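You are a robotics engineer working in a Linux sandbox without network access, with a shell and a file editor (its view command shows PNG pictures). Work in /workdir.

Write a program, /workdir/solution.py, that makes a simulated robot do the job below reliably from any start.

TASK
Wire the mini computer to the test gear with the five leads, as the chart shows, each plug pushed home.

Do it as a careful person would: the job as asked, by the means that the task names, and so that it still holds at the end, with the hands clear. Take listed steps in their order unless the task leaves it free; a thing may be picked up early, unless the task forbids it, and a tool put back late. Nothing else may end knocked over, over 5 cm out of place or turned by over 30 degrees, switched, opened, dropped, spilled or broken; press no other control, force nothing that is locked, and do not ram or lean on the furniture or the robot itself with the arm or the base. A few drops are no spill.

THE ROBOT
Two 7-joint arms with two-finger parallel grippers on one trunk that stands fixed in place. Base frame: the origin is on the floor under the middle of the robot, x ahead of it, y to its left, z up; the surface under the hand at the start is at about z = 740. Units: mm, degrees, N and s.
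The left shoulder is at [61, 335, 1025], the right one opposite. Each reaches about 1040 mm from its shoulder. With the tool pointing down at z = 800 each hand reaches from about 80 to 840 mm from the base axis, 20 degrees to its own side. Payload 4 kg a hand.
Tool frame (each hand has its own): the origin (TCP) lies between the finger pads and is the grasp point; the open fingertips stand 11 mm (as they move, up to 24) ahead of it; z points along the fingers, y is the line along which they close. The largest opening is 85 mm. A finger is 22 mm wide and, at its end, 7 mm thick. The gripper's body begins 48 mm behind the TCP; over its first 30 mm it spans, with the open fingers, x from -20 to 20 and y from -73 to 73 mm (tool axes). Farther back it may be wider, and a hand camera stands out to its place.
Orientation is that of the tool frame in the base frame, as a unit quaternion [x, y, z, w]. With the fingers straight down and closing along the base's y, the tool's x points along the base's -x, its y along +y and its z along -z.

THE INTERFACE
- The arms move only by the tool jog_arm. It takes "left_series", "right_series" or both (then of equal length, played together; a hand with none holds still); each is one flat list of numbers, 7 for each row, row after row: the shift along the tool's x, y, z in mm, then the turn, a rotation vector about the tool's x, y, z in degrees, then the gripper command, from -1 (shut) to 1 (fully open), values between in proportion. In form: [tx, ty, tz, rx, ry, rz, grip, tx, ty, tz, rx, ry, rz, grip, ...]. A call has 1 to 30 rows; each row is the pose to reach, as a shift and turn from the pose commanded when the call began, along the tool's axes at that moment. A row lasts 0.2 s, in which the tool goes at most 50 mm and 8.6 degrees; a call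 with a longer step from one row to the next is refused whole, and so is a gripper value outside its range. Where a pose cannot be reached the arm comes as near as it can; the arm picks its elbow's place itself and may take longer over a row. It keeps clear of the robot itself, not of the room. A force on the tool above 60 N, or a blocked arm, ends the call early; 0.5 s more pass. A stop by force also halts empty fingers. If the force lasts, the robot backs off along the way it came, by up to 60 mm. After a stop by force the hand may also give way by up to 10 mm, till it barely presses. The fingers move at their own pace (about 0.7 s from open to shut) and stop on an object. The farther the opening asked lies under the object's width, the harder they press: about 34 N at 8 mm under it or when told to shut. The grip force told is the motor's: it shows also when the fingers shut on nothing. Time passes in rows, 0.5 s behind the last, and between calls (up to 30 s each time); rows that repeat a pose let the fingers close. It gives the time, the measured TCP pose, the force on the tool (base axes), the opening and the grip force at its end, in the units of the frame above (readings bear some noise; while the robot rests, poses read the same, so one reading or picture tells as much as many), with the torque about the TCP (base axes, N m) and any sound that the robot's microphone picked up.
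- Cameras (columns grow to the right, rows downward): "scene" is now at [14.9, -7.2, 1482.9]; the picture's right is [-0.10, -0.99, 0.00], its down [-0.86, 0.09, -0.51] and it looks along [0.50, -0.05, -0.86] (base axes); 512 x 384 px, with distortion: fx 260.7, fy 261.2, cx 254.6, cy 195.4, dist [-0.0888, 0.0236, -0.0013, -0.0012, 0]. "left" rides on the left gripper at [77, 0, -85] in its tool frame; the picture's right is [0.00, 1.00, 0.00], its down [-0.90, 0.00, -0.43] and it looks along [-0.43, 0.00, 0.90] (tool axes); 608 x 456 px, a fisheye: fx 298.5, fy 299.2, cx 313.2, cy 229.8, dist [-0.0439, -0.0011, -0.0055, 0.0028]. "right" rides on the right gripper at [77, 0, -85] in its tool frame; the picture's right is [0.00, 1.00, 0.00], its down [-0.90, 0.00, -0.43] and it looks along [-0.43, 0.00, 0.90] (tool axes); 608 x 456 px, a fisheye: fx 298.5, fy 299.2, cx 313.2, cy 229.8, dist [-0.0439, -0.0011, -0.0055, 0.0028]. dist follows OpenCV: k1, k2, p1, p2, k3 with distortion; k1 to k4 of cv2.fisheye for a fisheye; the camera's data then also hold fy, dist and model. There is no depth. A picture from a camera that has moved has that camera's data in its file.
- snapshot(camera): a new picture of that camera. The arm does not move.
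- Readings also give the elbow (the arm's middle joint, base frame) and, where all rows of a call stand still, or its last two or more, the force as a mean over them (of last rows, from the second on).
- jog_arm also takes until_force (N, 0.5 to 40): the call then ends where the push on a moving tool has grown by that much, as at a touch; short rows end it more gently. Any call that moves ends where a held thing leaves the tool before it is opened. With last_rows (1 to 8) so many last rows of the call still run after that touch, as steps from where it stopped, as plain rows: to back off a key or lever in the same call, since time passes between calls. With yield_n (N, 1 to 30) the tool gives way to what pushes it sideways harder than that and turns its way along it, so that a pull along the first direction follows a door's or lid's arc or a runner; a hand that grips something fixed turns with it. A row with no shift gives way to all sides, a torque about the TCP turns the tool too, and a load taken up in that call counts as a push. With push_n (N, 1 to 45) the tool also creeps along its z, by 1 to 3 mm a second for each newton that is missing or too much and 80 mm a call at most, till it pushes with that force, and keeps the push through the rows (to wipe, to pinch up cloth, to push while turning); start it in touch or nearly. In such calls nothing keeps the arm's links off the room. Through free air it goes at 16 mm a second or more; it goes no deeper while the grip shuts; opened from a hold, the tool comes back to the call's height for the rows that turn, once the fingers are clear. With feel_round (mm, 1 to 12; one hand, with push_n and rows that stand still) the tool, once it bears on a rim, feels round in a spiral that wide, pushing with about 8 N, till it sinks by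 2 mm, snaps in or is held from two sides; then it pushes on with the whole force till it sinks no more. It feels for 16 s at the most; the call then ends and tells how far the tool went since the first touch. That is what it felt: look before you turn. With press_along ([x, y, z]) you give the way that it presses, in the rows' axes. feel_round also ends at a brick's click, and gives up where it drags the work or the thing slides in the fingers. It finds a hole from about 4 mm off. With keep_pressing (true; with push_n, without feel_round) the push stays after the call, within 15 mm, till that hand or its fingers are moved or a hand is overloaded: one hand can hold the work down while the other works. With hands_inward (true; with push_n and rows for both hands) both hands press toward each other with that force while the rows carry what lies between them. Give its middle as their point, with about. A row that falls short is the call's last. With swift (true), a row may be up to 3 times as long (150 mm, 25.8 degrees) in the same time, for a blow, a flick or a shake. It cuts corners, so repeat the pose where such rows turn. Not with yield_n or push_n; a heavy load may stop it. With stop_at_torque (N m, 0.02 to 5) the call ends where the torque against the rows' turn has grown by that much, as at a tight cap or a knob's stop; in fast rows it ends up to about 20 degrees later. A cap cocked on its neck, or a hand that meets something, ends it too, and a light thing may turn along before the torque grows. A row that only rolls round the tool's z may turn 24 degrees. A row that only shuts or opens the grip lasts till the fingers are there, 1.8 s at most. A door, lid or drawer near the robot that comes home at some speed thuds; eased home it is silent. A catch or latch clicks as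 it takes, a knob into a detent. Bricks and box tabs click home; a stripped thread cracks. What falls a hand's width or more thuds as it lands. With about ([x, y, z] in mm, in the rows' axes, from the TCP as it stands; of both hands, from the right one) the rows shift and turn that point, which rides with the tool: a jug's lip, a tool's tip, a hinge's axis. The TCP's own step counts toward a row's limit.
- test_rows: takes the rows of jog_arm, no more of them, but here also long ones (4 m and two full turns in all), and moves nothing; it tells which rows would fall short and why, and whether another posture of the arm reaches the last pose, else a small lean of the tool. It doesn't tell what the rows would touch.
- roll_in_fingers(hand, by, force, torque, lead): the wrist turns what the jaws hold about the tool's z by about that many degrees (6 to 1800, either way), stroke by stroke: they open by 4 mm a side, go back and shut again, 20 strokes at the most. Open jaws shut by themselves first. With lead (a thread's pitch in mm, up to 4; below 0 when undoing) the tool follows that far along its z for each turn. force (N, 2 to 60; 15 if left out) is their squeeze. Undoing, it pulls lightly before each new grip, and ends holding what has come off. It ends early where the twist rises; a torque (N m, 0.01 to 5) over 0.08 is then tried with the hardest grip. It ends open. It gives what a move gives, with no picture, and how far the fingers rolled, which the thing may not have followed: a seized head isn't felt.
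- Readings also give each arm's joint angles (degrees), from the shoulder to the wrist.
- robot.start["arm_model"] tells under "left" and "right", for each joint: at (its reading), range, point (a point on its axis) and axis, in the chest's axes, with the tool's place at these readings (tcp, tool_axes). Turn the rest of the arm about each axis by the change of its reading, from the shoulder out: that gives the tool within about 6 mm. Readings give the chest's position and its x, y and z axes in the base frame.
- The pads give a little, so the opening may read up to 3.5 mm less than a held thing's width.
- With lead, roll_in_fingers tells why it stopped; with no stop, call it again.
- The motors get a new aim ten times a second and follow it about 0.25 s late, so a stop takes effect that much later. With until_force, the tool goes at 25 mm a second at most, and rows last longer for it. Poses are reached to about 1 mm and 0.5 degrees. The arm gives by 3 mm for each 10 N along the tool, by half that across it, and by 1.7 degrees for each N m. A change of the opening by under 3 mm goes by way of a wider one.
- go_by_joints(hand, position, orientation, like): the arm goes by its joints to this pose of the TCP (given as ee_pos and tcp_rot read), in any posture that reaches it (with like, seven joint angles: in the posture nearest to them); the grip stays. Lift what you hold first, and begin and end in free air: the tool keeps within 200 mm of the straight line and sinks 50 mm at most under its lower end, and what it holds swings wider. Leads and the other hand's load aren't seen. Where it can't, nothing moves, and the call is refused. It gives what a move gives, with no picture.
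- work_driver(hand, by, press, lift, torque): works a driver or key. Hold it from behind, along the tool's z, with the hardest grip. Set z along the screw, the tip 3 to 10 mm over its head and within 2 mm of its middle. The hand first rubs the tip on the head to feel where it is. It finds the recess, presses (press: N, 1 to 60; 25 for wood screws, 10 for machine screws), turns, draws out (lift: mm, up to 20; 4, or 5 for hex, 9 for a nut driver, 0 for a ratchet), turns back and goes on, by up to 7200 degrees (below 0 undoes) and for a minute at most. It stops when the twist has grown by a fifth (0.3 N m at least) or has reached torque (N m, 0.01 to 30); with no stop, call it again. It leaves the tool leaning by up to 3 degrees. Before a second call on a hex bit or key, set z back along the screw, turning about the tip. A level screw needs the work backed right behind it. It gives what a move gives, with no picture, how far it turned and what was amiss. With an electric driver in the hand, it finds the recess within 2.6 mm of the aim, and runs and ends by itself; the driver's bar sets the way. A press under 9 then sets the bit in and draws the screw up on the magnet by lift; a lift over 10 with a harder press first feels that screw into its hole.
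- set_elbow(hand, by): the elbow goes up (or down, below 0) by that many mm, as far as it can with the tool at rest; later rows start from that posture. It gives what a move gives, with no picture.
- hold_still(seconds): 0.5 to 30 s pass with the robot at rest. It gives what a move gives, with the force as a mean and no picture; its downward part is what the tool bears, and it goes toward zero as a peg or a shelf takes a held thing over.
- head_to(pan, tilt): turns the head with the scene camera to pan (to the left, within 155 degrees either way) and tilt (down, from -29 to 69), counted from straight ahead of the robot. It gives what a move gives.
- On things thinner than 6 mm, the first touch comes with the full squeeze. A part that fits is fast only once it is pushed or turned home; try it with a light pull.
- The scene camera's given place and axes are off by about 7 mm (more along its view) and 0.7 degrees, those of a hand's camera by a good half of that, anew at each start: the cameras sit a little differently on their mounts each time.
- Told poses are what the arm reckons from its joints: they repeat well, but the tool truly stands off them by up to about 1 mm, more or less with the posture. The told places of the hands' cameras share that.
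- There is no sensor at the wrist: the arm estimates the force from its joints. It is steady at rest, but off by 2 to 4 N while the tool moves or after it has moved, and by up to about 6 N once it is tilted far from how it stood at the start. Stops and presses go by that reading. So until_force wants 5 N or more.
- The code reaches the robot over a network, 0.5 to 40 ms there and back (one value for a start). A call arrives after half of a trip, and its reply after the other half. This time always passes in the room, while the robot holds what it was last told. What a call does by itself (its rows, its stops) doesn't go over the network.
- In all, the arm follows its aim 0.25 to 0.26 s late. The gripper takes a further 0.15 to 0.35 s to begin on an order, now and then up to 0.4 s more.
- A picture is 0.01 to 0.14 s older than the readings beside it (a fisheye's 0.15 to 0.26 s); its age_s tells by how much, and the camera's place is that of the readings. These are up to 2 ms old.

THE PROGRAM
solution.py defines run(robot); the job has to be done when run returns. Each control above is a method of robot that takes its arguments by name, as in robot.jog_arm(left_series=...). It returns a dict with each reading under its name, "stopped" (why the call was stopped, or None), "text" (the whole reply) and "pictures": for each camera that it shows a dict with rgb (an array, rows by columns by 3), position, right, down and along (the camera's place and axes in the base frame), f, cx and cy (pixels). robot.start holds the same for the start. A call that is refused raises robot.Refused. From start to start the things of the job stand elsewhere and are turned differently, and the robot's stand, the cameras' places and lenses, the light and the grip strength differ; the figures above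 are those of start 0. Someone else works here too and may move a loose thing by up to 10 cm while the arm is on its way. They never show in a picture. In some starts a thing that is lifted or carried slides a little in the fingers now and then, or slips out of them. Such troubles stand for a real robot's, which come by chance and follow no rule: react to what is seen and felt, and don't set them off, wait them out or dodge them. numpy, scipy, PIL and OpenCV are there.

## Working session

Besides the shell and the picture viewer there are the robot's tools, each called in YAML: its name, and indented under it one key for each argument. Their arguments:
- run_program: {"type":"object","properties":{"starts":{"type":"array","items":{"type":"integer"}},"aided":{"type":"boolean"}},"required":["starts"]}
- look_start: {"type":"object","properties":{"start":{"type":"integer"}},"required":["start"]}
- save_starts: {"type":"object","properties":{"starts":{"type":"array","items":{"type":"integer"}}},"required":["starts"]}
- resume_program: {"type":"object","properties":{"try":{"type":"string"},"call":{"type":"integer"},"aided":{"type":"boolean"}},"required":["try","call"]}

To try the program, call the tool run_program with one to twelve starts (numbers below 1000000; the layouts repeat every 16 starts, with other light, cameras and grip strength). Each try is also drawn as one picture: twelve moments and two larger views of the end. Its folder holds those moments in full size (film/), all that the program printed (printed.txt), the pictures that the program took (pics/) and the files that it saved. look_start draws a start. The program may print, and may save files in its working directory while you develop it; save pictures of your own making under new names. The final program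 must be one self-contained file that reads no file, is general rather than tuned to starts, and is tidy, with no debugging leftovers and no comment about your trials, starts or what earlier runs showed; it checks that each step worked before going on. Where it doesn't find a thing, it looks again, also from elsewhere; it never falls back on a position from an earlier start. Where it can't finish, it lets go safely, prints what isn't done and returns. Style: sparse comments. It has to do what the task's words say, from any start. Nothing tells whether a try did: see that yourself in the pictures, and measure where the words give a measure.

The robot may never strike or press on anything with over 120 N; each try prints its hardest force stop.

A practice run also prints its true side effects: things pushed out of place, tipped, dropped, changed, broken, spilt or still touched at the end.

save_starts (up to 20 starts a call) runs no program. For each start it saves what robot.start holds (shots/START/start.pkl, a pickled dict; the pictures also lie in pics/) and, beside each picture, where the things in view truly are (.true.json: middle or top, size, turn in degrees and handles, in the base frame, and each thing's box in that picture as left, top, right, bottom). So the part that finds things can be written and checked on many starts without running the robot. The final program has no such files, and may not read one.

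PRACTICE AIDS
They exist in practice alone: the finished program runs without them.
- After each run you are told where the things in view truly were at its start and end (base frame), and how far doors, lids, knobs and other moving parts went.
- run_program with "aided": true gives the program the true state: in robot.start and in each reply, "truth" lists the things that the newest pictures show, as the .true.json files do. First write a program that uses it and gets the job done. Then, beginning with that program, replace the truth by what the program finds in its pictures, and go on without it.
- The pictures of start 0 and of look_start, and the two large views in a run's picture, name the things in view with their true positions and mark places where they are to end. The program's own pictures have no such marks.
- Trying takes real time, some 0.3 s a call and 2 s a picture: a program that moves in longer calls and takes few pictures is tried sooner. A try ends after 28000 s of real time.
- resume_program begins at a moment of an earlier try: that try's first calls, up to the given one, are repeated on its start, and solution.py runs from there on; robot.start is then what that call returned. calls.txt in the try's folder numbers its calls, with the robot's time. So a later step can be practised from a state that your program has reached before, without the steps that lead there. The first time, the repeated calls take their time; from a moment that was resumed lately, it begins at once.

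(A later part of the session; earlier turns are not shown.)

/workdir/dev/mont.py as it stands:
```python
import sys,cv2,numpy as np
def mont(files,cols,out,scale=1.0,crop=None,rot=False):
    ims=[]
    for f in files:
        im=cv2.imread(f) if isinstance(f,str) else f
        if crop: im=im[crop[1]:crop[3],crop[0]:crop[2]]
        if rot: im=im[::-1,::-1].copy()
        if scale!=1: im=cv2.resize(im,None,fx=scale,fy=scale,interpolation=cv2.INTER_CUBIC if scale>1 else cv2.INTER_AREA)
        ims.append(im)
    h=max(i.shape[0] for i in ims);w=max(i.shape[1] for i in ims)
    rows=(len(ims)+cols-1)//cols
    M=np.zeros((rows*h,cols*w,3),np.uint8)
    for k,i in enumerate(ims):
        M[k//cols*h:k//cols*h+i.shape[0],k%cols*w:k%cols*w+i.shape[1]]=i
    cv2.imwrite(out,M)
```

```bash
cd /workdir && d=$(ls -d runs/*_start0 | tail -1); cat $d/out.txt; python3 -c "
import sys,glob;sys.path.insert(0,'dev')
from mont import mont
f=sorted(glob.glob('$d/pics/*left.png'))[4:]
mont(f,3,'view/a.png',3,(213,200,413,370),rot=True)
"
```

```text
[ 75.74   0.19 -81.93] [-0.31 -0.39 -0.13]
[ 76.13  -1.39 -84.33] [ 0.51 -0.07 -0.02]
touch t 43.6 p [339.83  -0.17 768.95] F [-1.   0.9  0.6] w 24.8 0.1 []
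touch t 44.7 p [339.83  -0.17 769.05] F [-1.   1.1  0.3] w 24.8 0.1 []
touch t 45.8 p [340.03  -0.17 768.45] F [-0.7  0.9  0.6] w 24.8 0.0 []
touch t 47.0 p [340.03  -0.17 768.45] F [-1.   0.9  0.4] w 24.8 0.0 []
touch t 48.1 p [340.03  -0.17 767.35] F [-1.   0.8  1.6] w 24.8 0.1 []
touch t 49.2 p [340.13  -0.27 767.05] F [-0.9  1.4  2.7] w 24.8 0.2 []
touch t 50.4 p [340.03  -0.27 766.95] F [-0.8  1.6  2.7] w 24.8 0.4 []
touch t 51.5 p [340.13  -0.27 766.85] F [-1.   1.8  3.2] w 24.8 0.3 []
touch t 52.7 p [340.03  -0.07 766.45] F [-1.3  2.1  4.7] w 24.8 0.5 []
touch t 53.8 p [340.13  -0.07 766.25] F [-1.9  2.3  6.8] w 24.8 0.0 []
touch t 54.9 p [340.13  -0.07 766.25] F [-2.   2.2  6.8] w 24.8 0.0 []
touch t 56.1 p [340.13  -0.07 766.25] F [-2.   2.3  6.8] w 24.8 0.1 []
touch t 57.2 p [340.73  -0.27 766.05] F [-0.8  2.1  8.5] w 25.2 0.3 []
down t 61.3 p [294.86 -77.18 766.86] F [0.1 0.5 0.7] w 28.7 0.0 []
shut t 63.6 p [294.85 -77.3  767.11] F [0.5 0.5 1.1] w 16.8 34.0 []
tip in hand [-25.82   0.44  27.38]
stand t 69.2 p [428.55 -57.77 797.21] F [ 0.2 -0.9  0.9] w 17.1 33.8 []
push -2.6 t 72.8 p [451.22 -58.37 797.7 ] F [-0.5  0.8  0.9] w 17.1 34.0 []
push -1.5 t 74.0 p [452.32 -58.57 797.3 ] F [-0.6  0.5  1.5] w 17.1 34.2 []
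push -0.6 t 75.1 p [453.22 -58.87 797.4 ] F [-1.1  0.2  0.7] w 17.1 33.9 []
push -0.5 t 76.2 p [453.32 -58.97 797.4 ] F [-3.1  0.9  0.8] w 17.1 33.9 []
push -0.4 t 77.4 p [453.42 -59.17 797.2 ] F [-5.2  0.7  1.8] w 17.1 34.1 []
push -0.4 t 78.5 p [453.42 -59.27 797.  ] F [-6.8 -0.6  2.6] w 17.1 33.5 []
push -0.3 t 79.7 p [453.52 -59.37 796.3 ] F [-8.2  0.   3.1] w 17.1 33.7 []
push -0.2 t 80.8 p [453.62 -59.57 796.2 ] F [-9.   1.   1.8] w 17.1 34.0 []
push -0.1 t 81.9 p [453.72 -59.67 796.2 ] F [-9.6  0.4  1.6] w 17.1 33.7 []
push -0.1 t 83.1 p [453.72 -59.87 796.1 ] F [-11.4   1.3   1.5] w 17.1 33.4 []
push -0.1 t 84.2 p [453.72 -60.27 796.2 ] F [-12.7   2.    1.4] w 16.8 33.6 []
push -0.0 t 85.3 p [453.82 -60.57 796.  ] F [-13.9   2.6   1.5] w 16.8 34.0 []
push -0.0 t 86.5 p [453.82 -60.77 795.7 ] F [-15.1   2.1   1.8] w 16.8 33.3 []
push -0.0 t 87.6 p [453.82 -60.87 795.7 ] F [-16.2   2.3   2.1] w 16.8 33.4 []
push 0.1 t 88.8 p [453.92 -61.07 795.6 ] F [-17.    1.6   1.2] w 16.8 34.0 []
push 0.1 t 89.9 p [453.92 -61.17 795.5 ] F [-18.3   1.3   1.5] w 16.8 33.1 []
push 0.2 t 91.0 p [454.02 -61.27 795.4 ] F [-20.1   1.3   2.3] w 16.8 33.9 []
push 0.3 t 92.2 p [454.12 -61.47 795.1 ] F [-22.1   1.4   2.8] w 16.8 33.8 []
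push 0.3 t 93.3 p [454.12 -61.57 794.9 ] F [-22.    1.6   2.2] w 16.8 33.9 []
push 0.3 t 94.5 p [454.12 -61.57 795.  ] F [-23.5   1.1   1.4] w 16.8 33.3 []
push 0.4 t 95.6 p [454.22 -61.77 795.  ] F [-25.    1.9   1.5] w 16.8 33.9 []
push 0.5 t 96.7 p [454.32 -61.77 795.  ] F [-26.5   2.2   2.1] w 16.8 33.6 []
pull 0.6 t 97.9 p [454.42 -61.78 795.1 ] F [-26.2   1.9   2.2] w 16.8 34.0 []
pull 0.5 t 99.1 p [454.32 -61.78 795.  ] F [-24.5   1.1   2. ] w 16.8 34.4 []
pull 0.5 t 100.2 p [454.32 -61.78 795.  ] F [-22.3   0.5   1.8] w 16.8 33.8 []
pull 0.4 t 101.3 p [454.22 -61.68 795.1 ] F [-20.8   0.2   1. ] w 16.8 33.5 []
pull 0.3 t 102.5 p [454.12 -61.78 794.9 ] F [-20.4   1.4   2.5] w 16.8 34.1 []
pull 0.3 t 103.6 p [454.12 -61.78 794.9 ] F [-18.6   0.7   0.8] w 16.8 33.9 []
pull 0.2 t 104.8 p [454.02 -61.78 794.8 ] F [-17.6   0.7   1.7] w 16.8 33.6 []
pull 0.1 t 105.9 p [453.92 -61.68 794.8 ] F [-16.5   0.6   1.2] w 16.8 34.1 []
pull 0.1 t 107.0 p [453.92 -61.48 795.1 ] F [-14.7   0.   -0.2] w 16.8 34.1 []
pull -0.0 t 108.2 p [453.82 -61.28 795.2 ] F [-13.3  -0.6   0. ] w 16.8 33.5 []
pull -0.0 t 109.3 p [453.82 -61.18 795.3 ] F [-12.3   0.5  -0.1] w 16.8 33.6 []
pull -0.1 t 110.5 p [453.72 -60.98 795.5 ] F [-10.8  -0.3  -0.2] w 16.8 33.6 []
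pull -0.0 t 111.6 p [453.82 -60.68 795.6 ] F [-9.4 -0.7 -0.1] w 16.8 33.7 []
pull -0.1 t 112.7 p [453.72 -60.28 795.9 ] F [-7.8  0.2  0.8] w 16.8 33.9 []
pull -0.3 t 113.9 p [453.52 -60.38 796.1 ] F [-6.1  0.6  0.5] w 16.8 33.6 []
pull -0.4 t 115.0 p [453.42 -59.98 796.3 ] F [-4.3 -0.7  0.2] w 16.8 33.8 []
pull -0.4 t 116.1 p [453.42 -59.58 796.3 ] F [-3.5 -0.4 -0.1] w 16.8 33.6 []
pull -0.5 t 117.3 p [453.32 -59.08 796.8 ] F [-2.1 -0.2  0. ] w 16.8 33.6 []
pull -0.5 t 118.4 p [453.32 -58.98 797.9 ] F [-0.5  0.7 -0.3] w 16.8 33.6 []
pull -1.3 t 119.5 p [452.52 -58.88 797.1 ] F [0.8 0.3 0.3] w 16.8 33.9 []
pull -2.2 t 120.7 p [451.62 -58.68 798.  ] F [ 0.6  1.9 -0.5] w 16.8 33.8 []
pull -3.3 t 121.8 p [450.52 -58.68 797.7 ] F [-0.2  0.4 -1. ] w 16.8 34.1 []
try (1, 0) [-0.4  1.  -0.5] t 125.8 p [453.46 -57.48 796.94] F [-1.3  0.3 -0.4] w 16.8 33.8 ["stopped in row 10 (left hand): the force on the tool changed by as much as was asked; the commanded pose now lies on the row's line, as far along as the tool got"]
try (2, 0) [-0.6  1.3  0.1] t 130.4 p [453.26 -57.18 797.54] F [ 0.2 -0.5  0.4] w 16.8 33.6 ["stopped in row 10 (left hand): the force on the tool changed by as much as was asked; the commanded pose now lies on the row's line, as far along as the tool got"]
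try (3, 0) [-0.6  2.5 -1.7] t 135.0 p [453.26 -55.98 795.74] F [-2.   0.7  0.8] w 16.8 34.0 ["stopped in row 10 (left hand): the force on the tool changed by as much as was asked; the commanded pose now lies on the row's line, as far along as the tool got"]
try (-1, 0) [-0.5 -1.3 -0.7] t 139.6 p [453.36 -59.78 796.74] F [-0.9  2.4  0.5] w 16.8 33.6 ["stopped in row 10 (left hand): the force on the tool changed by as much as was asked; the commanded pose now lies on the row's line, as far along as the tool got"]
try (-2, 0) [-0.4 -2.1 -0.4] t 144.2 p [453.46 -60.58 797.04] F [-1.4  1.1  1. ] w 16.8 34.3 ["stopped in row 10 (left hand): the force on the tool changed by as much as was asked; the commanded pose now lies on the row's line, as far along as the tool got"]
try (0, 1) [-0.2 -0.8 -0. ] t 148.8 p [453.66 -59.28 797.44] F [-0.7  0.1  0.6] w 16.8 33.6 ["stopped in row 10 (left hand): the force on the tool changed by as much as was asked; the commanded pose now lies on the row's line, as far along as the tool got"]
try (0, 2) [-0.5 -0.6  2.5] t 152.6 p [453.36 -59.08 799.94] F [-1.2  1.2  3. ] w 16.8 33.7 ["stopped in row 6 (left hand): the force on the tool changed by as much as was asked; the commanded pose now lies on the row's line, as far along as the tool got"]
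try (0, 3) [ 3.2 -0.9  2.7] t 157.2 p [457.06 -59.38 800.14] F [-6.4  2.1  1.7] w 16.8 33.1 []
try (0, -1) [-0.3 -0.5 -1.6] t 161.9 p [453.56 -58.98 795.84] F [-0.9  1.8  1. ] w 16.8 34.4 ["stopped in row 10 (left hand): the force on the tool changed by as much as was asked; the commanded pose now lies on the row's line, as far along as the tool got"]
try (0, -2) [-0.5  0.2 -2.5] t 166.9 p [453.36 -58.28 794.94] F [-1.1 -0.3  0.5] w 16.8 34.2 ["stopped in row 10 (left hand): the force on the tool changed by as much as was asked; the commanded pose now lies on the row's line, as far along as the tool got"]
try (0, -3) [-0.2 -0.6 -3.4] t 171.6 p [453.66 -59.08 794.04] F [-2.4  0.6  0.4] w 16.8 33.7 ["stopped in row 10 (left hand): the force on the tool changed by as much as was asked; the commanded pose now lies on the row's line, as far along as the tool got"]
```

View /workdir/view/a.png

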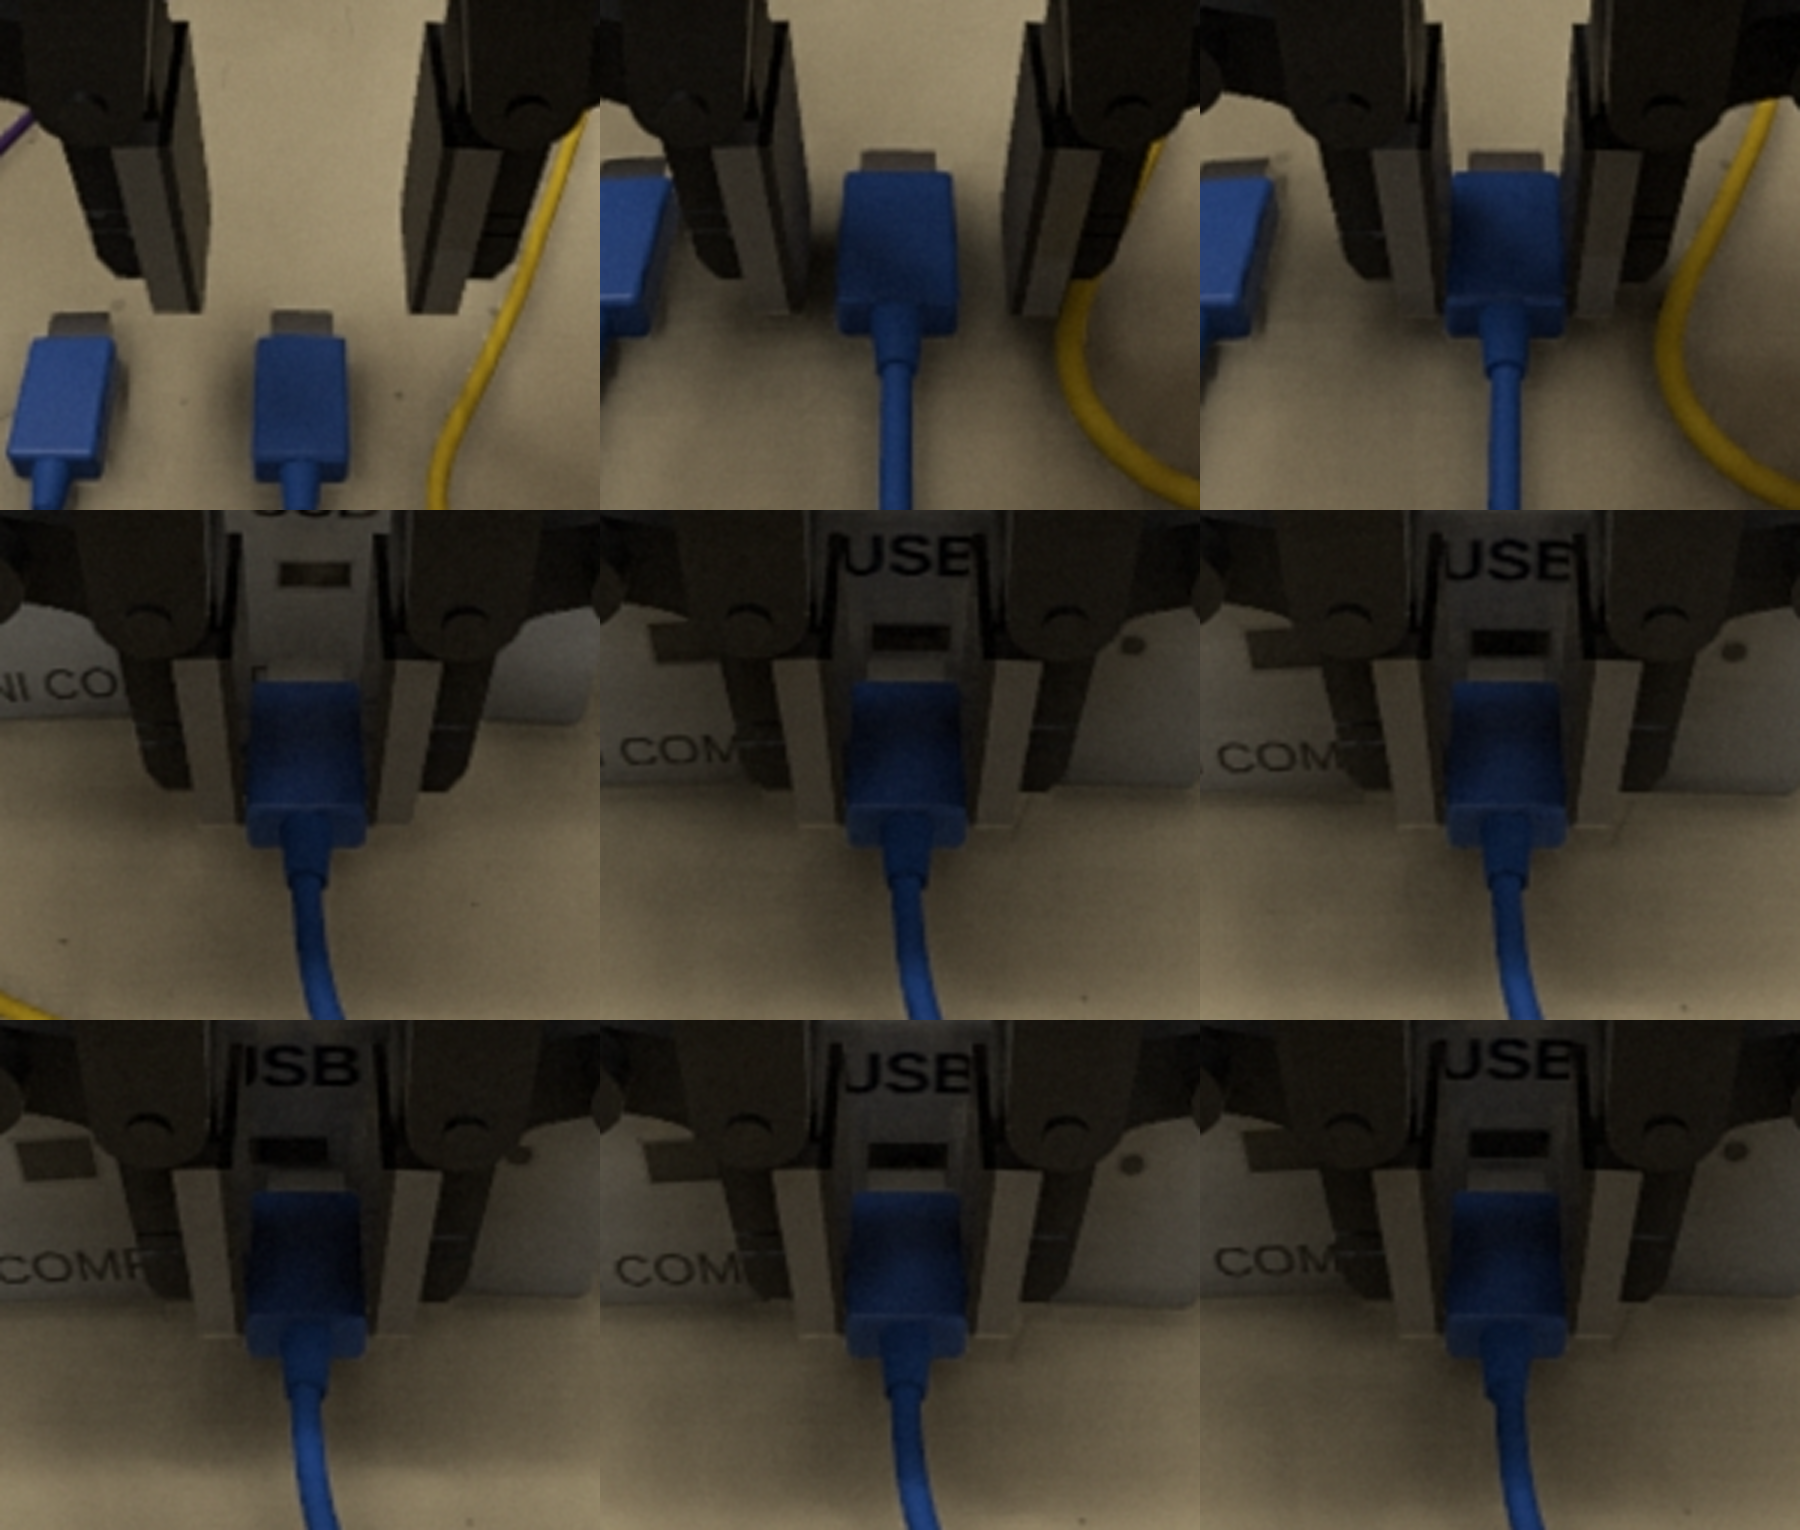

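```bash
cd /workdir; ls; ls dev runs view | head -150; cat dev/p1_core.py dev/p2_arm.py
```

```text
dev
pics
runs
shots
solution.py
start0
view
dev:
base.py
cam_part.py
data.py
dbg.py
face_cmp.npy
face_drv.npy
face_scr.npy
face_spk.npy
face_sup.npy
face_swi.npy
fingers.pkl
fit_fingers.py
geo.py
m_survey.py
m_t.py
m_x1.py
mont.py
p1_core.py
p2_arm.py
p3_calib.py
rec.py
t1.py
t2.py
t3.py
t4.py
t5.py
t6.py
t7.py
t8.py

runs:
002_start15
003_start0
004_start0
005_start0
005_start1
005_start2
005_start3
006_start1
006_start14
006_start4
007_start10
007_start11
007_start13
007_start15
007_start4
007_start5
007_start6
007_start8
008_start0

view:
a.png
b.png
"""Wire the mini computer to the test gear with five leads."""
import cv2
import numpy as np
from scipy import ndimage
from scipy.optimize import least_squares
from scipy.spatial.transform import Rotation

TABLE = 740.0
UP = np.array([0.0, 0.0, 1.0])

# Nominal place and axes of a hand camera in the tool frame.
MOUNT = np.array([77.0, 0.0, -85.0]), np.array([[0, -0.90283, -0.43], [1, 0, 0], [0, -0.43, 0.90283]])


def turn(vector):
    return Rotation.from_rotvec(vector, degrees=True).as_matrix()


def turn_between(a, b):
    """Rotation vector (degrees, in a's axes) that takes frame a to frame b."""
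    return Rotation.from_matrix(a.T @ b).as_rotvec(degrees=True)


def frame(yaw, pitch=0.0, roll=0.0):
    """Axes of a plug: x to its nose, z up; pitch lifts the nose."""
    return turn([0, 0, yaw]) @ turn([0, -pitch, 0]) @ turn([roll, 0, 0])


def tool(yaw, tilt=0.0, roll=0.0):
    """Hand pointing down, its camera behind the heading; tilt leans the fingertips forward."""
    return frame(yaw, 0, roll) @ turn([0, -tilt, 0]) @ np.diag([-1.0, 1.0, -1.0])


def wrap(angle):
    return (angle + 180.0) % 360.0 - 180.0


def heading(v):
    return float(np.degrees(np.arctan2(v[1], v[0])))


def unit(v):
    return v / (np.linalg.norm(v, axis=-1, keepdims=True) + 1e-12)


class Camera:
    def __init__(self, picture):
        self.rgb = picture['rgb']
        self.pos = np.array(picture['position'], float)
        u, _, vt = np.linalg.svd(np.array([picture['right'], picture['down'], picture['along']], float).T)
        self.R = u @ vt
        self.f = np.array([picture['f'], picture.get('fy', picture['f'])])
        self.c = np.array([picture['cx'], picture['cy']])
        self.k = np.array(picture['dist'], float)
        self.fisheye = picture['model'] == 'fisheye'

    def pixels(self, q):
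        """Pixels of points given in the camera's own axes."""
        k = self.k
        if self.fisheye:
            r = np.hypot(q[..., 0], q[..., 1]) + 1e-9
            t = np.minimum(np.arctan2(r, q[..., 2]), 1.5)
            s = t * t
            return q[..., :2] * (t * (1 + s * (k[0] + s * (k[1] + s * (k[2] + s * k[3])))) / r)[..., None] * self.f + self.c
        z = np.maximum(q[..., 2], 1.0)
        x, y = q[..., 0] / z, q[..., 1] / z
        s = x * x + y * y
        g = 1 + s * (k[0] + s * (k[1] + s * k[4]))
        return np.stack([x * g + 2 * k[2] * x * y + k[3] * (s + 2 * x * x),
                         y * g + k[2] * (s + 2 * y * y) + 2 * k[3] * x * y], -1) * self.f + self.c

    def project(self, points):
        return self.pixels((np.asarray(points, float) - self.pos) @ self.R)

    def sample(self, points, image=None):
        """Picture values at a 2-D grid of points in space."""
        px = self.project(points).astype(np.float32)
        image = self.rgb if image is None else image
        return cv2.remap(image, px[..., 0], px[..., 1], cv2.INTER_LINEAR)


class Chain:
    """Kinematics of one arm."""

    def __init__(self, start, side):
        model = start['arm_model'][side]
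        axes, origin = np.array(start['chest axes']).T, np.array(start['chest position'])
        self.at = np.array(model['at'])
        self.low, self.high = np.array(model['range']).T
        self.point = np.array(model['point']) @ axes.T + origin
        self.axis = unit(np.array(model['axis']) @ axes.T)
        self.tcp = axes @ model['tcp'] + origin
        self.tool = axes @ np.array(model['tool_axes']).T
        self.cross = np.array([np.cross(a, -np.eye(3)) for a in self.axis])

    def forward(self, q):
        R, t, points, axes = np.eye(3), np.zeros(3), [], []
        for a, p, K, d in zip(self.axis, self.point, self.cross, np.radians(q - self.at)):
            points.append(R @ p + t)
            axes.append(R @ a)
            Q = np.eye(3) + np.sin(d) * K + (1 - np.cos(d)) * K @ K
            t, R = t + R @ (p - Q @ p), R @ Q
        return R @ self.tcp + t, R @ self.tool, np.array(points), np.array(axes)

    def solve(self, p, R, q, rest, steps=40):
        """Joint angles for a pose, starting at q and drawn toward the posture rest; None if out of reach."""
        q = np.array(q, float)
        for i in range(steps + 12):
            tcp, axes_now, points, axes = self.forward(q)
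            miss = np.r_[(p - tcp) / 300, axes_now @ np.radians(turn_between(axes_now, R))]
            if i >= steps and np.linalg.norm(miss) < 3e-3:
                return q
            J = np.vstack([np.cross(axes, tcp - points).T / 300, axes.T])
            inverse = J.T @ np.linalg.inv(J @ J.T + 1e-3 * np.eye(6))
            dq = np.degrees(inverse @ miss)
            if i < steps:
                pull = 0.15 * (rest - q) + np.maximum(self.low + 25 - q, 0) - np.maximum(q - self.high + 25, 0)
                pull[3] = 0
                dq += pull - inverse @ (J @ pull)
            q = np.clip(q + dq / max(1.0, np.abs(dq).max() / 25), self.low + 2, self.high - 2)
        return None


class Arm:
    """One arm: readings, moves in the base frame, and pictures with the camera's mount corrected."""

    def __init__(self, robot, side):
        self.robot, self.side = robot, side
        self.sign = 1 if side == 'left' else -1
        self.chain = Chain(robot.start, side)
        # The right wrist is kept flipped, so that both hands can turn far to the left.
        self.rest = np.array([-20, 35, -60, 110, 50, 60, 90.0] if side == 'left' else [-20, 35, -60, 110, -130, -60, -40.0])
        self.mount, self.bias = MOUNT, np.zeros(3)
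        self.read(robot.start)
        told = self.R.T @ (robot.start['pictures'][side]['position'] - self.p)
        self.told_mount = np.array([MOUNT[0][0], 0.0, told[2]])
        self.opening = float(np.clip(self.width, 0, 85))

    def read(self, reply):
        self.reply = reply
        self.p = np.array(reply[self.side + '_ee_pos']) + self.bias
        self.R = Rotation.from_quat(reply[self.side + '_tcp_rot']).as_matrix()
        self.q = np.array(reply[self.side + '_joint angles'])
        self.force = np.array(reply[self.side + '_wrist_force'])
        self.width = reply[self.side + '_width']

    def jog(self, steps, opening=None, **options):
        """Play steps (shift in base axes, turn in tool axes), all counted from the present pose."""
        self.opening = self.opening if opening is None else opening
        grip = float(np.clip(self.opening / 42.5 - 1, -1, 1))
        rows = [float(v) for shift, rot in steps for v in (*(self.R.T @ shift), *rot, grip)]
        self.read(self.robot.jog_arm(**{self.side + '_series': rows}, **options))
        return not self.reply['stopped'] and 'out of reach' not in self.reply['text']

    def between(self, poses, step, angle):
        out, (p, R) = [], (self.p, self.R)
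        for p1, R1 in poses:
            rot = turn_between(R, R1)
            n = max(1, int(np.ceil(max(np.linalg.norm(p1 - p) / step, np.linalg.norm(rot) / angle))))
            out += [(p + (p1 - p) * k / n, R @ turn(rot * k / n)) for k in range(1, n + 1)]
            p, R = out[-1]
        return out

    def move(self, *poses, opening=None, step=40.0, angle=7.5, settle=0, **options):
        """Go through poses (position, axes) in straight lines. False if stopped or short."""
        todo = self.between([(np.array(p, float), R) for p, R in poses], step, angle)
        todo += todo[-1:] * settle
        while todo:
            n = 0
            while n < min(len(todo), 30) and np.linalg.norm(turn_between(self.R, todo[n][1])) < 150:
                n += 1
            if not self.jog([(p - self.p, turn_between(self.R, R)) for p, R in todo[:n]], opening, **options):
                return False
            todo = todo[n:]
        return True

    def shift(self, by, rot=(0, 0, 0), opening=None, step=20.0, settle=0, **options):
        by, rot = np.array(by, float), np.array(rot, float)
        n = int(np.clip(np.ceil(max(np.linalg.norm(by) / step, np.linalg.norm(rot) / 6)), 1, 30 - settle))
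        return self.jog([(by * min(k, n) / n, rot * min(k, n) / n) for k in range(1, n + settle + 1)], opening, **options)

    def set_opening(self, opening):
        return self.shift([0, 0, 0], opening=opening)

    def repose(self, p, R, q=None):
        """Go by the joints, into the usual posture or the one given."""
        q = self.chain.solve(np.array(p, float), R, self.rest, self.rest) if q is None else q
        if q is None:
            return False
        try:
            self.read(self.robot.go_by_joints(hand=self.side, position=[float(v) for v in p - self.bias], like=q.tolist(),
                                              orientation=Rotation.from_matrix(R).as_quat().tolist()))
        except self.robot.Refused:
            return False
        return not self.reply['stopped']

    def look(self):
        camera = Camera(self.robot.snapshot(camera=self.side)['pictures'][self.side])
        # The picture's pose is steadier than the tool's reading, so the latter is tied to it.
        R = camera.R @ MOUNT[1].T
        p = camera.pos - R @ self.told_mount
        self.bias = self.bias + 0.5 * (p - self.p)
        camera.hand = self.p, self.R = p, R
        return self.correct(camera)

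    def correct(self, camera):
        p, R = camera.hand
        camera.pos, camera.R = p + R @ self.mount[0], R @ self.mount[1]
        return camera
```

```bash
cd /workdir; cat dev/p3_calib.py dev/dbg.py dev/rec.py dev/m_x1.py dev/m_survey.py dev/data.py dev/geo.py dev/mont.py
```

```text
# Straight stretches of the open gripper's outline on one side, as a hand camera sees it (tool frame).
OUTLINE = np.array([
    [9.69, -49.86, 10.80, 9.48, -44.34, 11.00], [4.26, -42.46, 12.51, -7.66, -42.52, 12.50],
    [-10.99, -42.53, 3.36, -11.00, -42.54, -24.59], [6.59, -56.06, -22.93, 6.62, -55.97, -3.08],
    [6.76, -64.80, -30.82, 6.77, -59.75, -28.81], [11.52, -70.61, -64.63, 11.64, -72.95, -45.70],
    [16.28, -32.57, -43.62, 16.59, -22.27, -55.70], [16.47, -29.99, -64.91, 16.52, -36.98, -56.69],
    [9.49, -14.78, -46.49, 9.70, -8.51, -46.60]]).reshape(-1, 2, 3)


def lookup(image, px):
    px = px.astype(np.float32)
    return cv2.remap(image, px[..., 0], px[..., 1], cv2.INTER_CUBIC, borderMode=cv2.BORDER_REPLICATE)


def profiles(image, px, normals, reach):
    """Picture values along the normals through px, every quarter pixel."""
    s = np.arange(-reach - 1, reach + 1.01, 0.25)
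    side = normals[:, ::-1] * [-1, 1]
    return s, sum(lookup(image, (px + w * side)[:, None] + normals[:, None] * s[None, :, None]) for w in (-1, 0, 1)) / 3


def peaks(s, slope):
    """Place and height of each row's highest slope."""
    k = np.argmax(slope[:, 4:-4], 1) + 4
    a, b, c = (slope[np.arange(len(k)), k + i] for i in (-1, 0, 1))
    return s[k] + 0.25 * np.clip((a - c) / (2 * (a - 2 * b + c) - 1e-9), -1, 1), b


def fit_mount(cameras):
    """The true mount of a hand camera, from the open fingers in its pictures; None if they don't fit."""
    camera = cameras[0]
    greys = [c.rgb.astype(np.float32).mean(2) for c in cameras]
    ends = np.concatenate([OUTLINE, OUTLINE[:, ::-1] * [1, -1, 1]])
    t = np.linspace(0, 1, 8)[None, :, None]
    points = (ends[:, :1] * (1 - t) + ends[:, 1:] * t).reshape(-1, 3)
    along = np.repeat(unit(ends[:, 1] - ends[:, 0]), 8, 0)

    def seen(x, p=points):
        return camera.pixels((p - MOUNT[0] - x[:3]) @ (MOUNT[1] @ turn(x[3:6])))

    normals = unit(seen(np.zeros(6), points + 0.1 * along) - seen(np.zeros(6)))[:, ::-1] * [1, -1]
    smooth = cv2.GaussianBlur(np.log(np.max(greys, 0) + 20), (0, 0), 2)
    shifts = np.stack(np.meshgrid(*[np.arange(-14.0, 14.1)] * 3), -1).reshape(-1, 3)
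    px = camera.pixels((points - MOUNT[0] - shifts[:, None]) @ MOUNT[1])
    slope = lookup(cv2.Sobel(smooth, -1, 1, 0), px) * normals[:, 0] + lookup(cv2.Sobel(smooth, -1, 0, 1), px) * normals[:, 1]
    x = np.r_[shifts[np.argmax(slope.sum(1))], 0, 0, 0, 0]
    for reach in (5, 3, 2):
        px, index, edges = seen(x), [], []
        for grey in greys:
            s, values = profiles(grey, px, normals, reach)
            offset, height = peaks(s, 4 * ndimage.gaussian_filter1d(values, 3, order=1, mode='nearest'))
            index.append(np.flatnonzero(height > 8))
            edges.append((px + normals * offset[:, None])[index[-1]])
        index, edges = np.concatenate(index), np.concatenate(edges)
        if len(index) < 60:
            return None
        fit = least_squares(lambda x: np.r_[((seen(x)[index] - edges) * normals[index]).sum(1) + x[6], 0.2 * x[3:6]],
                            x, loss='cauchy', f_scale=0.25)
        x = fit.x
    return (MOUNT[0] + x[:3], MOUNT[1] @ turn(x[3:6])) if np.median(np.abs(fit.fun)) < 0.35 else None


def finger_reach(opening):
    """How far the fingertips stand ahead of the TCP."""
    return np.sqrt(57.15 ** 2 - (opening / 2 - 5.5) ** 2) - 32.0

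np.set_printoptions(precision=2,suppress=True,linewidth=200)
LOG=[]
def log(*a):
    LOG.append(' '.join(str(np.round(x,2)) if isinstance(x,(float,np.floating)) else str(x) for x in a))
    with open('out.txt','a') as f: f.write(LOG[-1]+'\n')
def say(A,tag=''):
    r=A.reply
    log(tag,'t',r['time_s'],'p',A.p,'F',A.force,'w',A.width,r[A.side+'_gripper_force'],[l for l in r['text'].split('\n') if not l.startswith(('left_','right_','chest','head','time_s')) and 'joints allow' not in l])

class Recorder:
    def __init__(s, robot):
        s._r, s.start, s.Refused, s.log = robot, robot.start, robot.Refused, []
        s._add('start', {}, robot.start)
    def _add(s, name, kw, r):
        q = {k: v for k, v in r.items() if k != 'pictures'}
        q['pictures'] = {c: {a: b for a, b in p.items() if a != 'rgb'} for c, p in r.get('pictures', {}).items()}
        s.log.append((name, kw, q))
    def __getattr__(s, name):
        f = getattr(s._r, name)
        def call(**kw):
            r = f(**kw); s._add(name, kw, r); return r
        return call
    def save(s):
        import pickle
        pickle.dump(s.log, open('log.pkl', 'wb'))

def run(robot):
    rec = Recorder(robot)
    try:
        main(rec)
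    finally:
        rec.save()

DIM={'black':(11,11,28,9),'purple':(21,11,30,9),'yellow':(15,13,23,14),'blue':(17,9,27,10),'green':(10,10,26,14)}
def main(robot):
    L, Rr = Arm(robot, 'left'), Arm(robot, 'right')
    for A in (L,Rr):
        A.move((A.p*[0,1,0]+[380,0,1130],A.R))
    for A in (L,Rr):
        A.repose([380,A.sign*400,1130],tool(0 if A is L else 20)) or print('refused')
    for A in (L,Rr):
        A.move(([380,A.sign*150,900],tool(60)),settle=2);c=A.look()
        A.move(([350,A.sign*100,860],tool(80)),settle=2);c2=A.look()
        A.mount=fit_mount([c,c2]);log(A.mount[0],A.bias)
        A.move(([380,A.sign*400,1000],tool(0)))
    A=L
    A.move(([340,0,800],tool(86)),opening=25)
    A.move(([340,0,770],tool(86)),settle=2);A.look()
    for i in range(14):
        A.shift([0,0,-.6],settle=2);say(A,'touch')
        if A.force[2]>8:break
    A.shift([0,0,40])
    w,h,l,tip=DIM['blue'];yaw=86;tilt=10
    G=np.array([295,-70,TABLE+h/2])+frame(yaw)[:,0]*((9-tip)/2-3)
    R=tool(yaw,tilt)
    gz=(finger_reach(w)*np.cos(np.radians(tilt))+9*np.sin(np.radians(tilt))+1.0-h/2)/np.cos(np.radians(tilt))
    p=G-R[:,2]*gz
    A.move((p+UP*40,R),opening=w+12,settle=2);A.look()
    A.move((p,R),step=15,settle=2);say(A,'down');A.look()
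    A.set_opening(0);A.shift([0,0,0],settle=2);say(A,'shut');A.look()
    tipH=A.R.T@(G+frame(yaw)[:,0]*(3+l/2+tip)-A.p);log('tip in hand',tipH)
    S=np.array([484,-58,775.]);R1=tool(0,tilt)
    p1=S-R1@tipH
    A.move((p+UP*50,R),(p1+[-50,0,20],R1),(p1+[-25,0,0],R1),step=20,angle=5,settle=2);say(A,'stand');A.look()
    robot.snapshot(camera='scene')
    A.move((p1+[-6,0,0],R1),settle=2);A.look()
    A.move((p1+[-3,0,0],R1),settle=2);A.look()
    for i in range(24):
        A.shift([1,0,0],settle=2);say(A,'push %.1f'%(A.p[0]-p1[0]))
        if A.force[0]<-25:break
    A.look()
    for i in range(24):
        A.shift([-1,0,0],settle=2);say(A,'pull %.1f'%(A.p[0]-p1[0]))
        if A.force[0]>25 or A.p[0]-p1[0]<-3:break
    A.look()
    for d in [(1,0),(2,0),(3,0),(-1,0),(-2,0),(0,1),(0,2),(0,3),(0,-1),(0,-2),(0,-3)]:
        A.move((p1+[-4,d[0],d[1]],R1),settle=2)
        A.shift([10,0,0],step=1,until_force=8);say(A,'try %s %s'%(d,(A.p-p1).round(1)))
        A.shift([-(A.p[0]-p1[0])-4,0,0],step=3)
    A.look()

def main(robot):
    L, Rr = Arm(robot, 'left'), Arm(robot, 'right')
    for A in (L,Rr):
        A.move((A.p*[0,1,0]+[380,0,1130],A.R))
    for A in (L,Rr):
        A.repose([380,A.sign*400,1130],tool(0 if A is L else 20)) or print('refused')
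    c = Camera(robot.snapshot(camera='scene')['pictures']['scene'])
    a,b=np.meshgrid(650-2*np.arange(600),850-2*np.arange(300))
    im = c.sample(np.stack([b,a,0*a+790],-1)).astype(np.float32)
    m = ((im[..., 2] > 1.35 * im[..., 0]) & (im[..., 2] > 1.15 * im[..., 1])).astype(np.uint8)
    m = cv2.morphologyEx(cv2.morphologyEx(m, cv2.MORPH_CLOSE, np.ones((3, 3))), cv2.MORPH_OPEN, np.ones((15, 15)))
    n, lab, st, cen = cv2.connectedComponentsWithStats(m)
    k = 1 + np.argmax(st[1:, 4])
    x0, y0 = 850 - 2 * cen[k][1] - 30, 650 - 2 * cen[k][0] + 170
    for A, ys in ((L, (330, 190, 60, -60)), (Rr, (-370, -270, -170, 0))):
        def v(p,R):
            A.move((p,R),settle=2) or print('short',A.side,p,A.q); A.look()
        v([x0 - 80, y0 + ys[0], 980], tool(0, 0))
        for y in ys: v([x0 - 60, y0 + y, 840], tool(0, 15))
        v([x0 - 100, y0 + ys[3], 920], tool(0, 0))
        v([x0 - 130, y0 + ys[2], 860], tool(60, 0))
        v([x0 - 130, y0 + ys[2], 860], tool(-40, 0))
        A.move(([x0 - 130, y0 + ys[2], 1000], tool(0, 0)),([380,A.sign*450,1100],tool(0)))
import sys,glob,pickle,json,os;sys.path.insert(0,'/workdir/dev')
from p1_core import *
from mont import mont
np.set_printoptions(precision=2,suppress=True,linewidth=200)
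def loadpic(png):
    p=json.load(open(png[:-4]+'.json'));p['rgb']=cv2.imread(png)[...,::-1].copy();return p
P0,R0=MOUNT
def handcam(png,x):
    c=Camera(loadpic(png));side='left' if 'left' in png else 'right'
    R=c.R@R0.T;p=c.pos-R@np.array([76.8,0,-83.2 if side=='left' else -85.4])
    c.hand=p,R;c.pos=p+R@(P0+x[:3]);c.R=R@R0@turn(x[3:6]);c.side=side;c.file=png;return c
def survey(s):
    X=pickle.load(open('/workdir/dev/fingers.pkl','rb'))[1]
    d=glob.glob(f'/workdir/runs/00[57]_start{s}')[0]
    return {h:[handcam(f,X[s,h]) for f in sorted(glob.glob(f'{d}/pics/*_{h}.png'))] for h in ('left','right')}
def truth(s): return json.load(open(f'/workdir/shots/{s}/pics/000_scene.true.json'))['things']
SURV=[0,1,2,3,4,5,6,8,10,11,13,15]
def grid(o,ex,ey,w,h,res):
    a,b=np.meshgrid(np.arange(w)*res,np.arange(h)*res)
    return np.array(o,float)+a[...,None]*np.array(ex,float)+b[...,None]*np.array(ey,float)
import numpy as np, cv2, json, pickle
from scipy.spatial.transform import Rotation as Rot
class Cam:
    def __init__(s,p):
        s.rgb=p.get('rgb'); s.pos=np.array(p['position'],float)
        R=np.array([p['right'],p['down'],p['along']],float).T
        u,_,vt=np.linalg.svd(R); s.R=u@vt
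        s.f=np.array([p['f'],p.get('fy',p['f'])]); s.c=np.array([p['cx'],p['cy']]); s.k=np.array(p['dist'],float); s.fish=p['model']=='fisheye'
    def project(s,P):
        q=(np.asarray(P,float)-s.pos)@s.R
        k=s.k
        if s.fish:
            r=np.hypot(q[...,0],q[...,1])+1e-12; t=np.arctan2(r,q[...,2]); t2=t*t
            d=t*(1+t2*(k[0]+t2*(k[1]+t2*(k[2]+t2*k[3]))))
            return q[...,:2]*(d/r)[...,None]*s.f+s.c
        x=q[...,0]/q[...,2];y=q[...,1]/q[...,2];r2=x*x+y*y
        g=1+r2*(k[0]+r2*(k[1]+r2*k[4]))
        return np.stack([x*g+2*k[2]*x*y+k[3]*(r2+2*x*x),y*g+k[2]*(r2+2*y*y)+2*k[3]*x*y],-1)*s.f+s.c
    def ray(s,px):
        u=(np.asarray(px,float)-s.c)/s.f;k=s.k
        if s.fish:
            d=np.linalg.norm(u,axis=-1)+1e-12;t=d.copy()
            for _ in range(12):
                t2=t*t;t=d/(1+t2*(k[0]+t2*(k[1]+t2*(k[2]+t2*k[3]))))
            q=np.concatenate([u*(np.sin(t)/d)[...,None],np.cos(t)[...,None]],-1)
        else:
            x,y=u[...,0].copy(),u[...,1].copy()
            for _ in range(12):
                r2=x*x+y*y;g=1+r2*(k[0]+r2*(k[1]+r2*k[4]))
                x,y=(u[...,0]-2*k[2]*x*y-k[3]*(r2+2*x*x))/g,(u[...,1]-k[2]*(r2+2*y*y)-2*k[3]*x*y)/g
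            q=np.stack([x,y,np.ones_like(x)],-1);q/=np.linalg.norm(q,axis=-1,keepdims=True)
        return q@s.R.T
    def hit(s,px,o,n):
        d=s.ray(px);n=np.array(n,float);t=((np.array(o,float)-s.pos)@n)/(d@n)
        return s.pos+d*t[...,None]
    def warp(s,o,ex,ey,w,h,res):
        a,b=np.meshgrid(np.arange(w)*res,np.arange(h)*res)
        P=np.array(o,float)+a[...,None]*np.array(ex,float)+b[...,None]*np.array(ey,float)
        m=s.project(P).astype(np.float32)
        return cv2.remap(s.rgb,m[...,0],m[...,1],cv2.INTER_CUBIC)
def load(png):
    p=json.load(open(png[:-4]+'.json'));p['rgb']=cv2.imread(png)[...,::-1].copy();return Cam(p)
import sys,cv2,numpy as np
def mont(files,cols,out,scale=1.0,crop=None,rot=False):
    ims=[]
    for f in files:
        im=cv2.imread(f) if isinstance(f,str) else f
        if crop: im=im[crop[1]:crop[3],crop[0]:crop[2]]
        if rot: im=im[::-1,::-1].copy()
        if scale!=1: im=cv2.resize(im,None,fx=scale,fy=scale,interpolation=cv2.INTER_CUBIC if scale>1 else cv2.INTER_AREA)
        ims.append(im)
    h=max(i.shape[0] for i in ims);w=max(i.shape[1] for i in ims)
    rows=(len(ims)+cols-1)//cols
    M=np.zeros((rows*h,cols*w,3),np.uint8)
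    for k,i in enumerate(ims):
        M[k//cols*h:k//cols*h+i.shape[0],k%cols*w:k%cols*w+i.shape[1]]=i
    cv2.imwrite(out,M)
```

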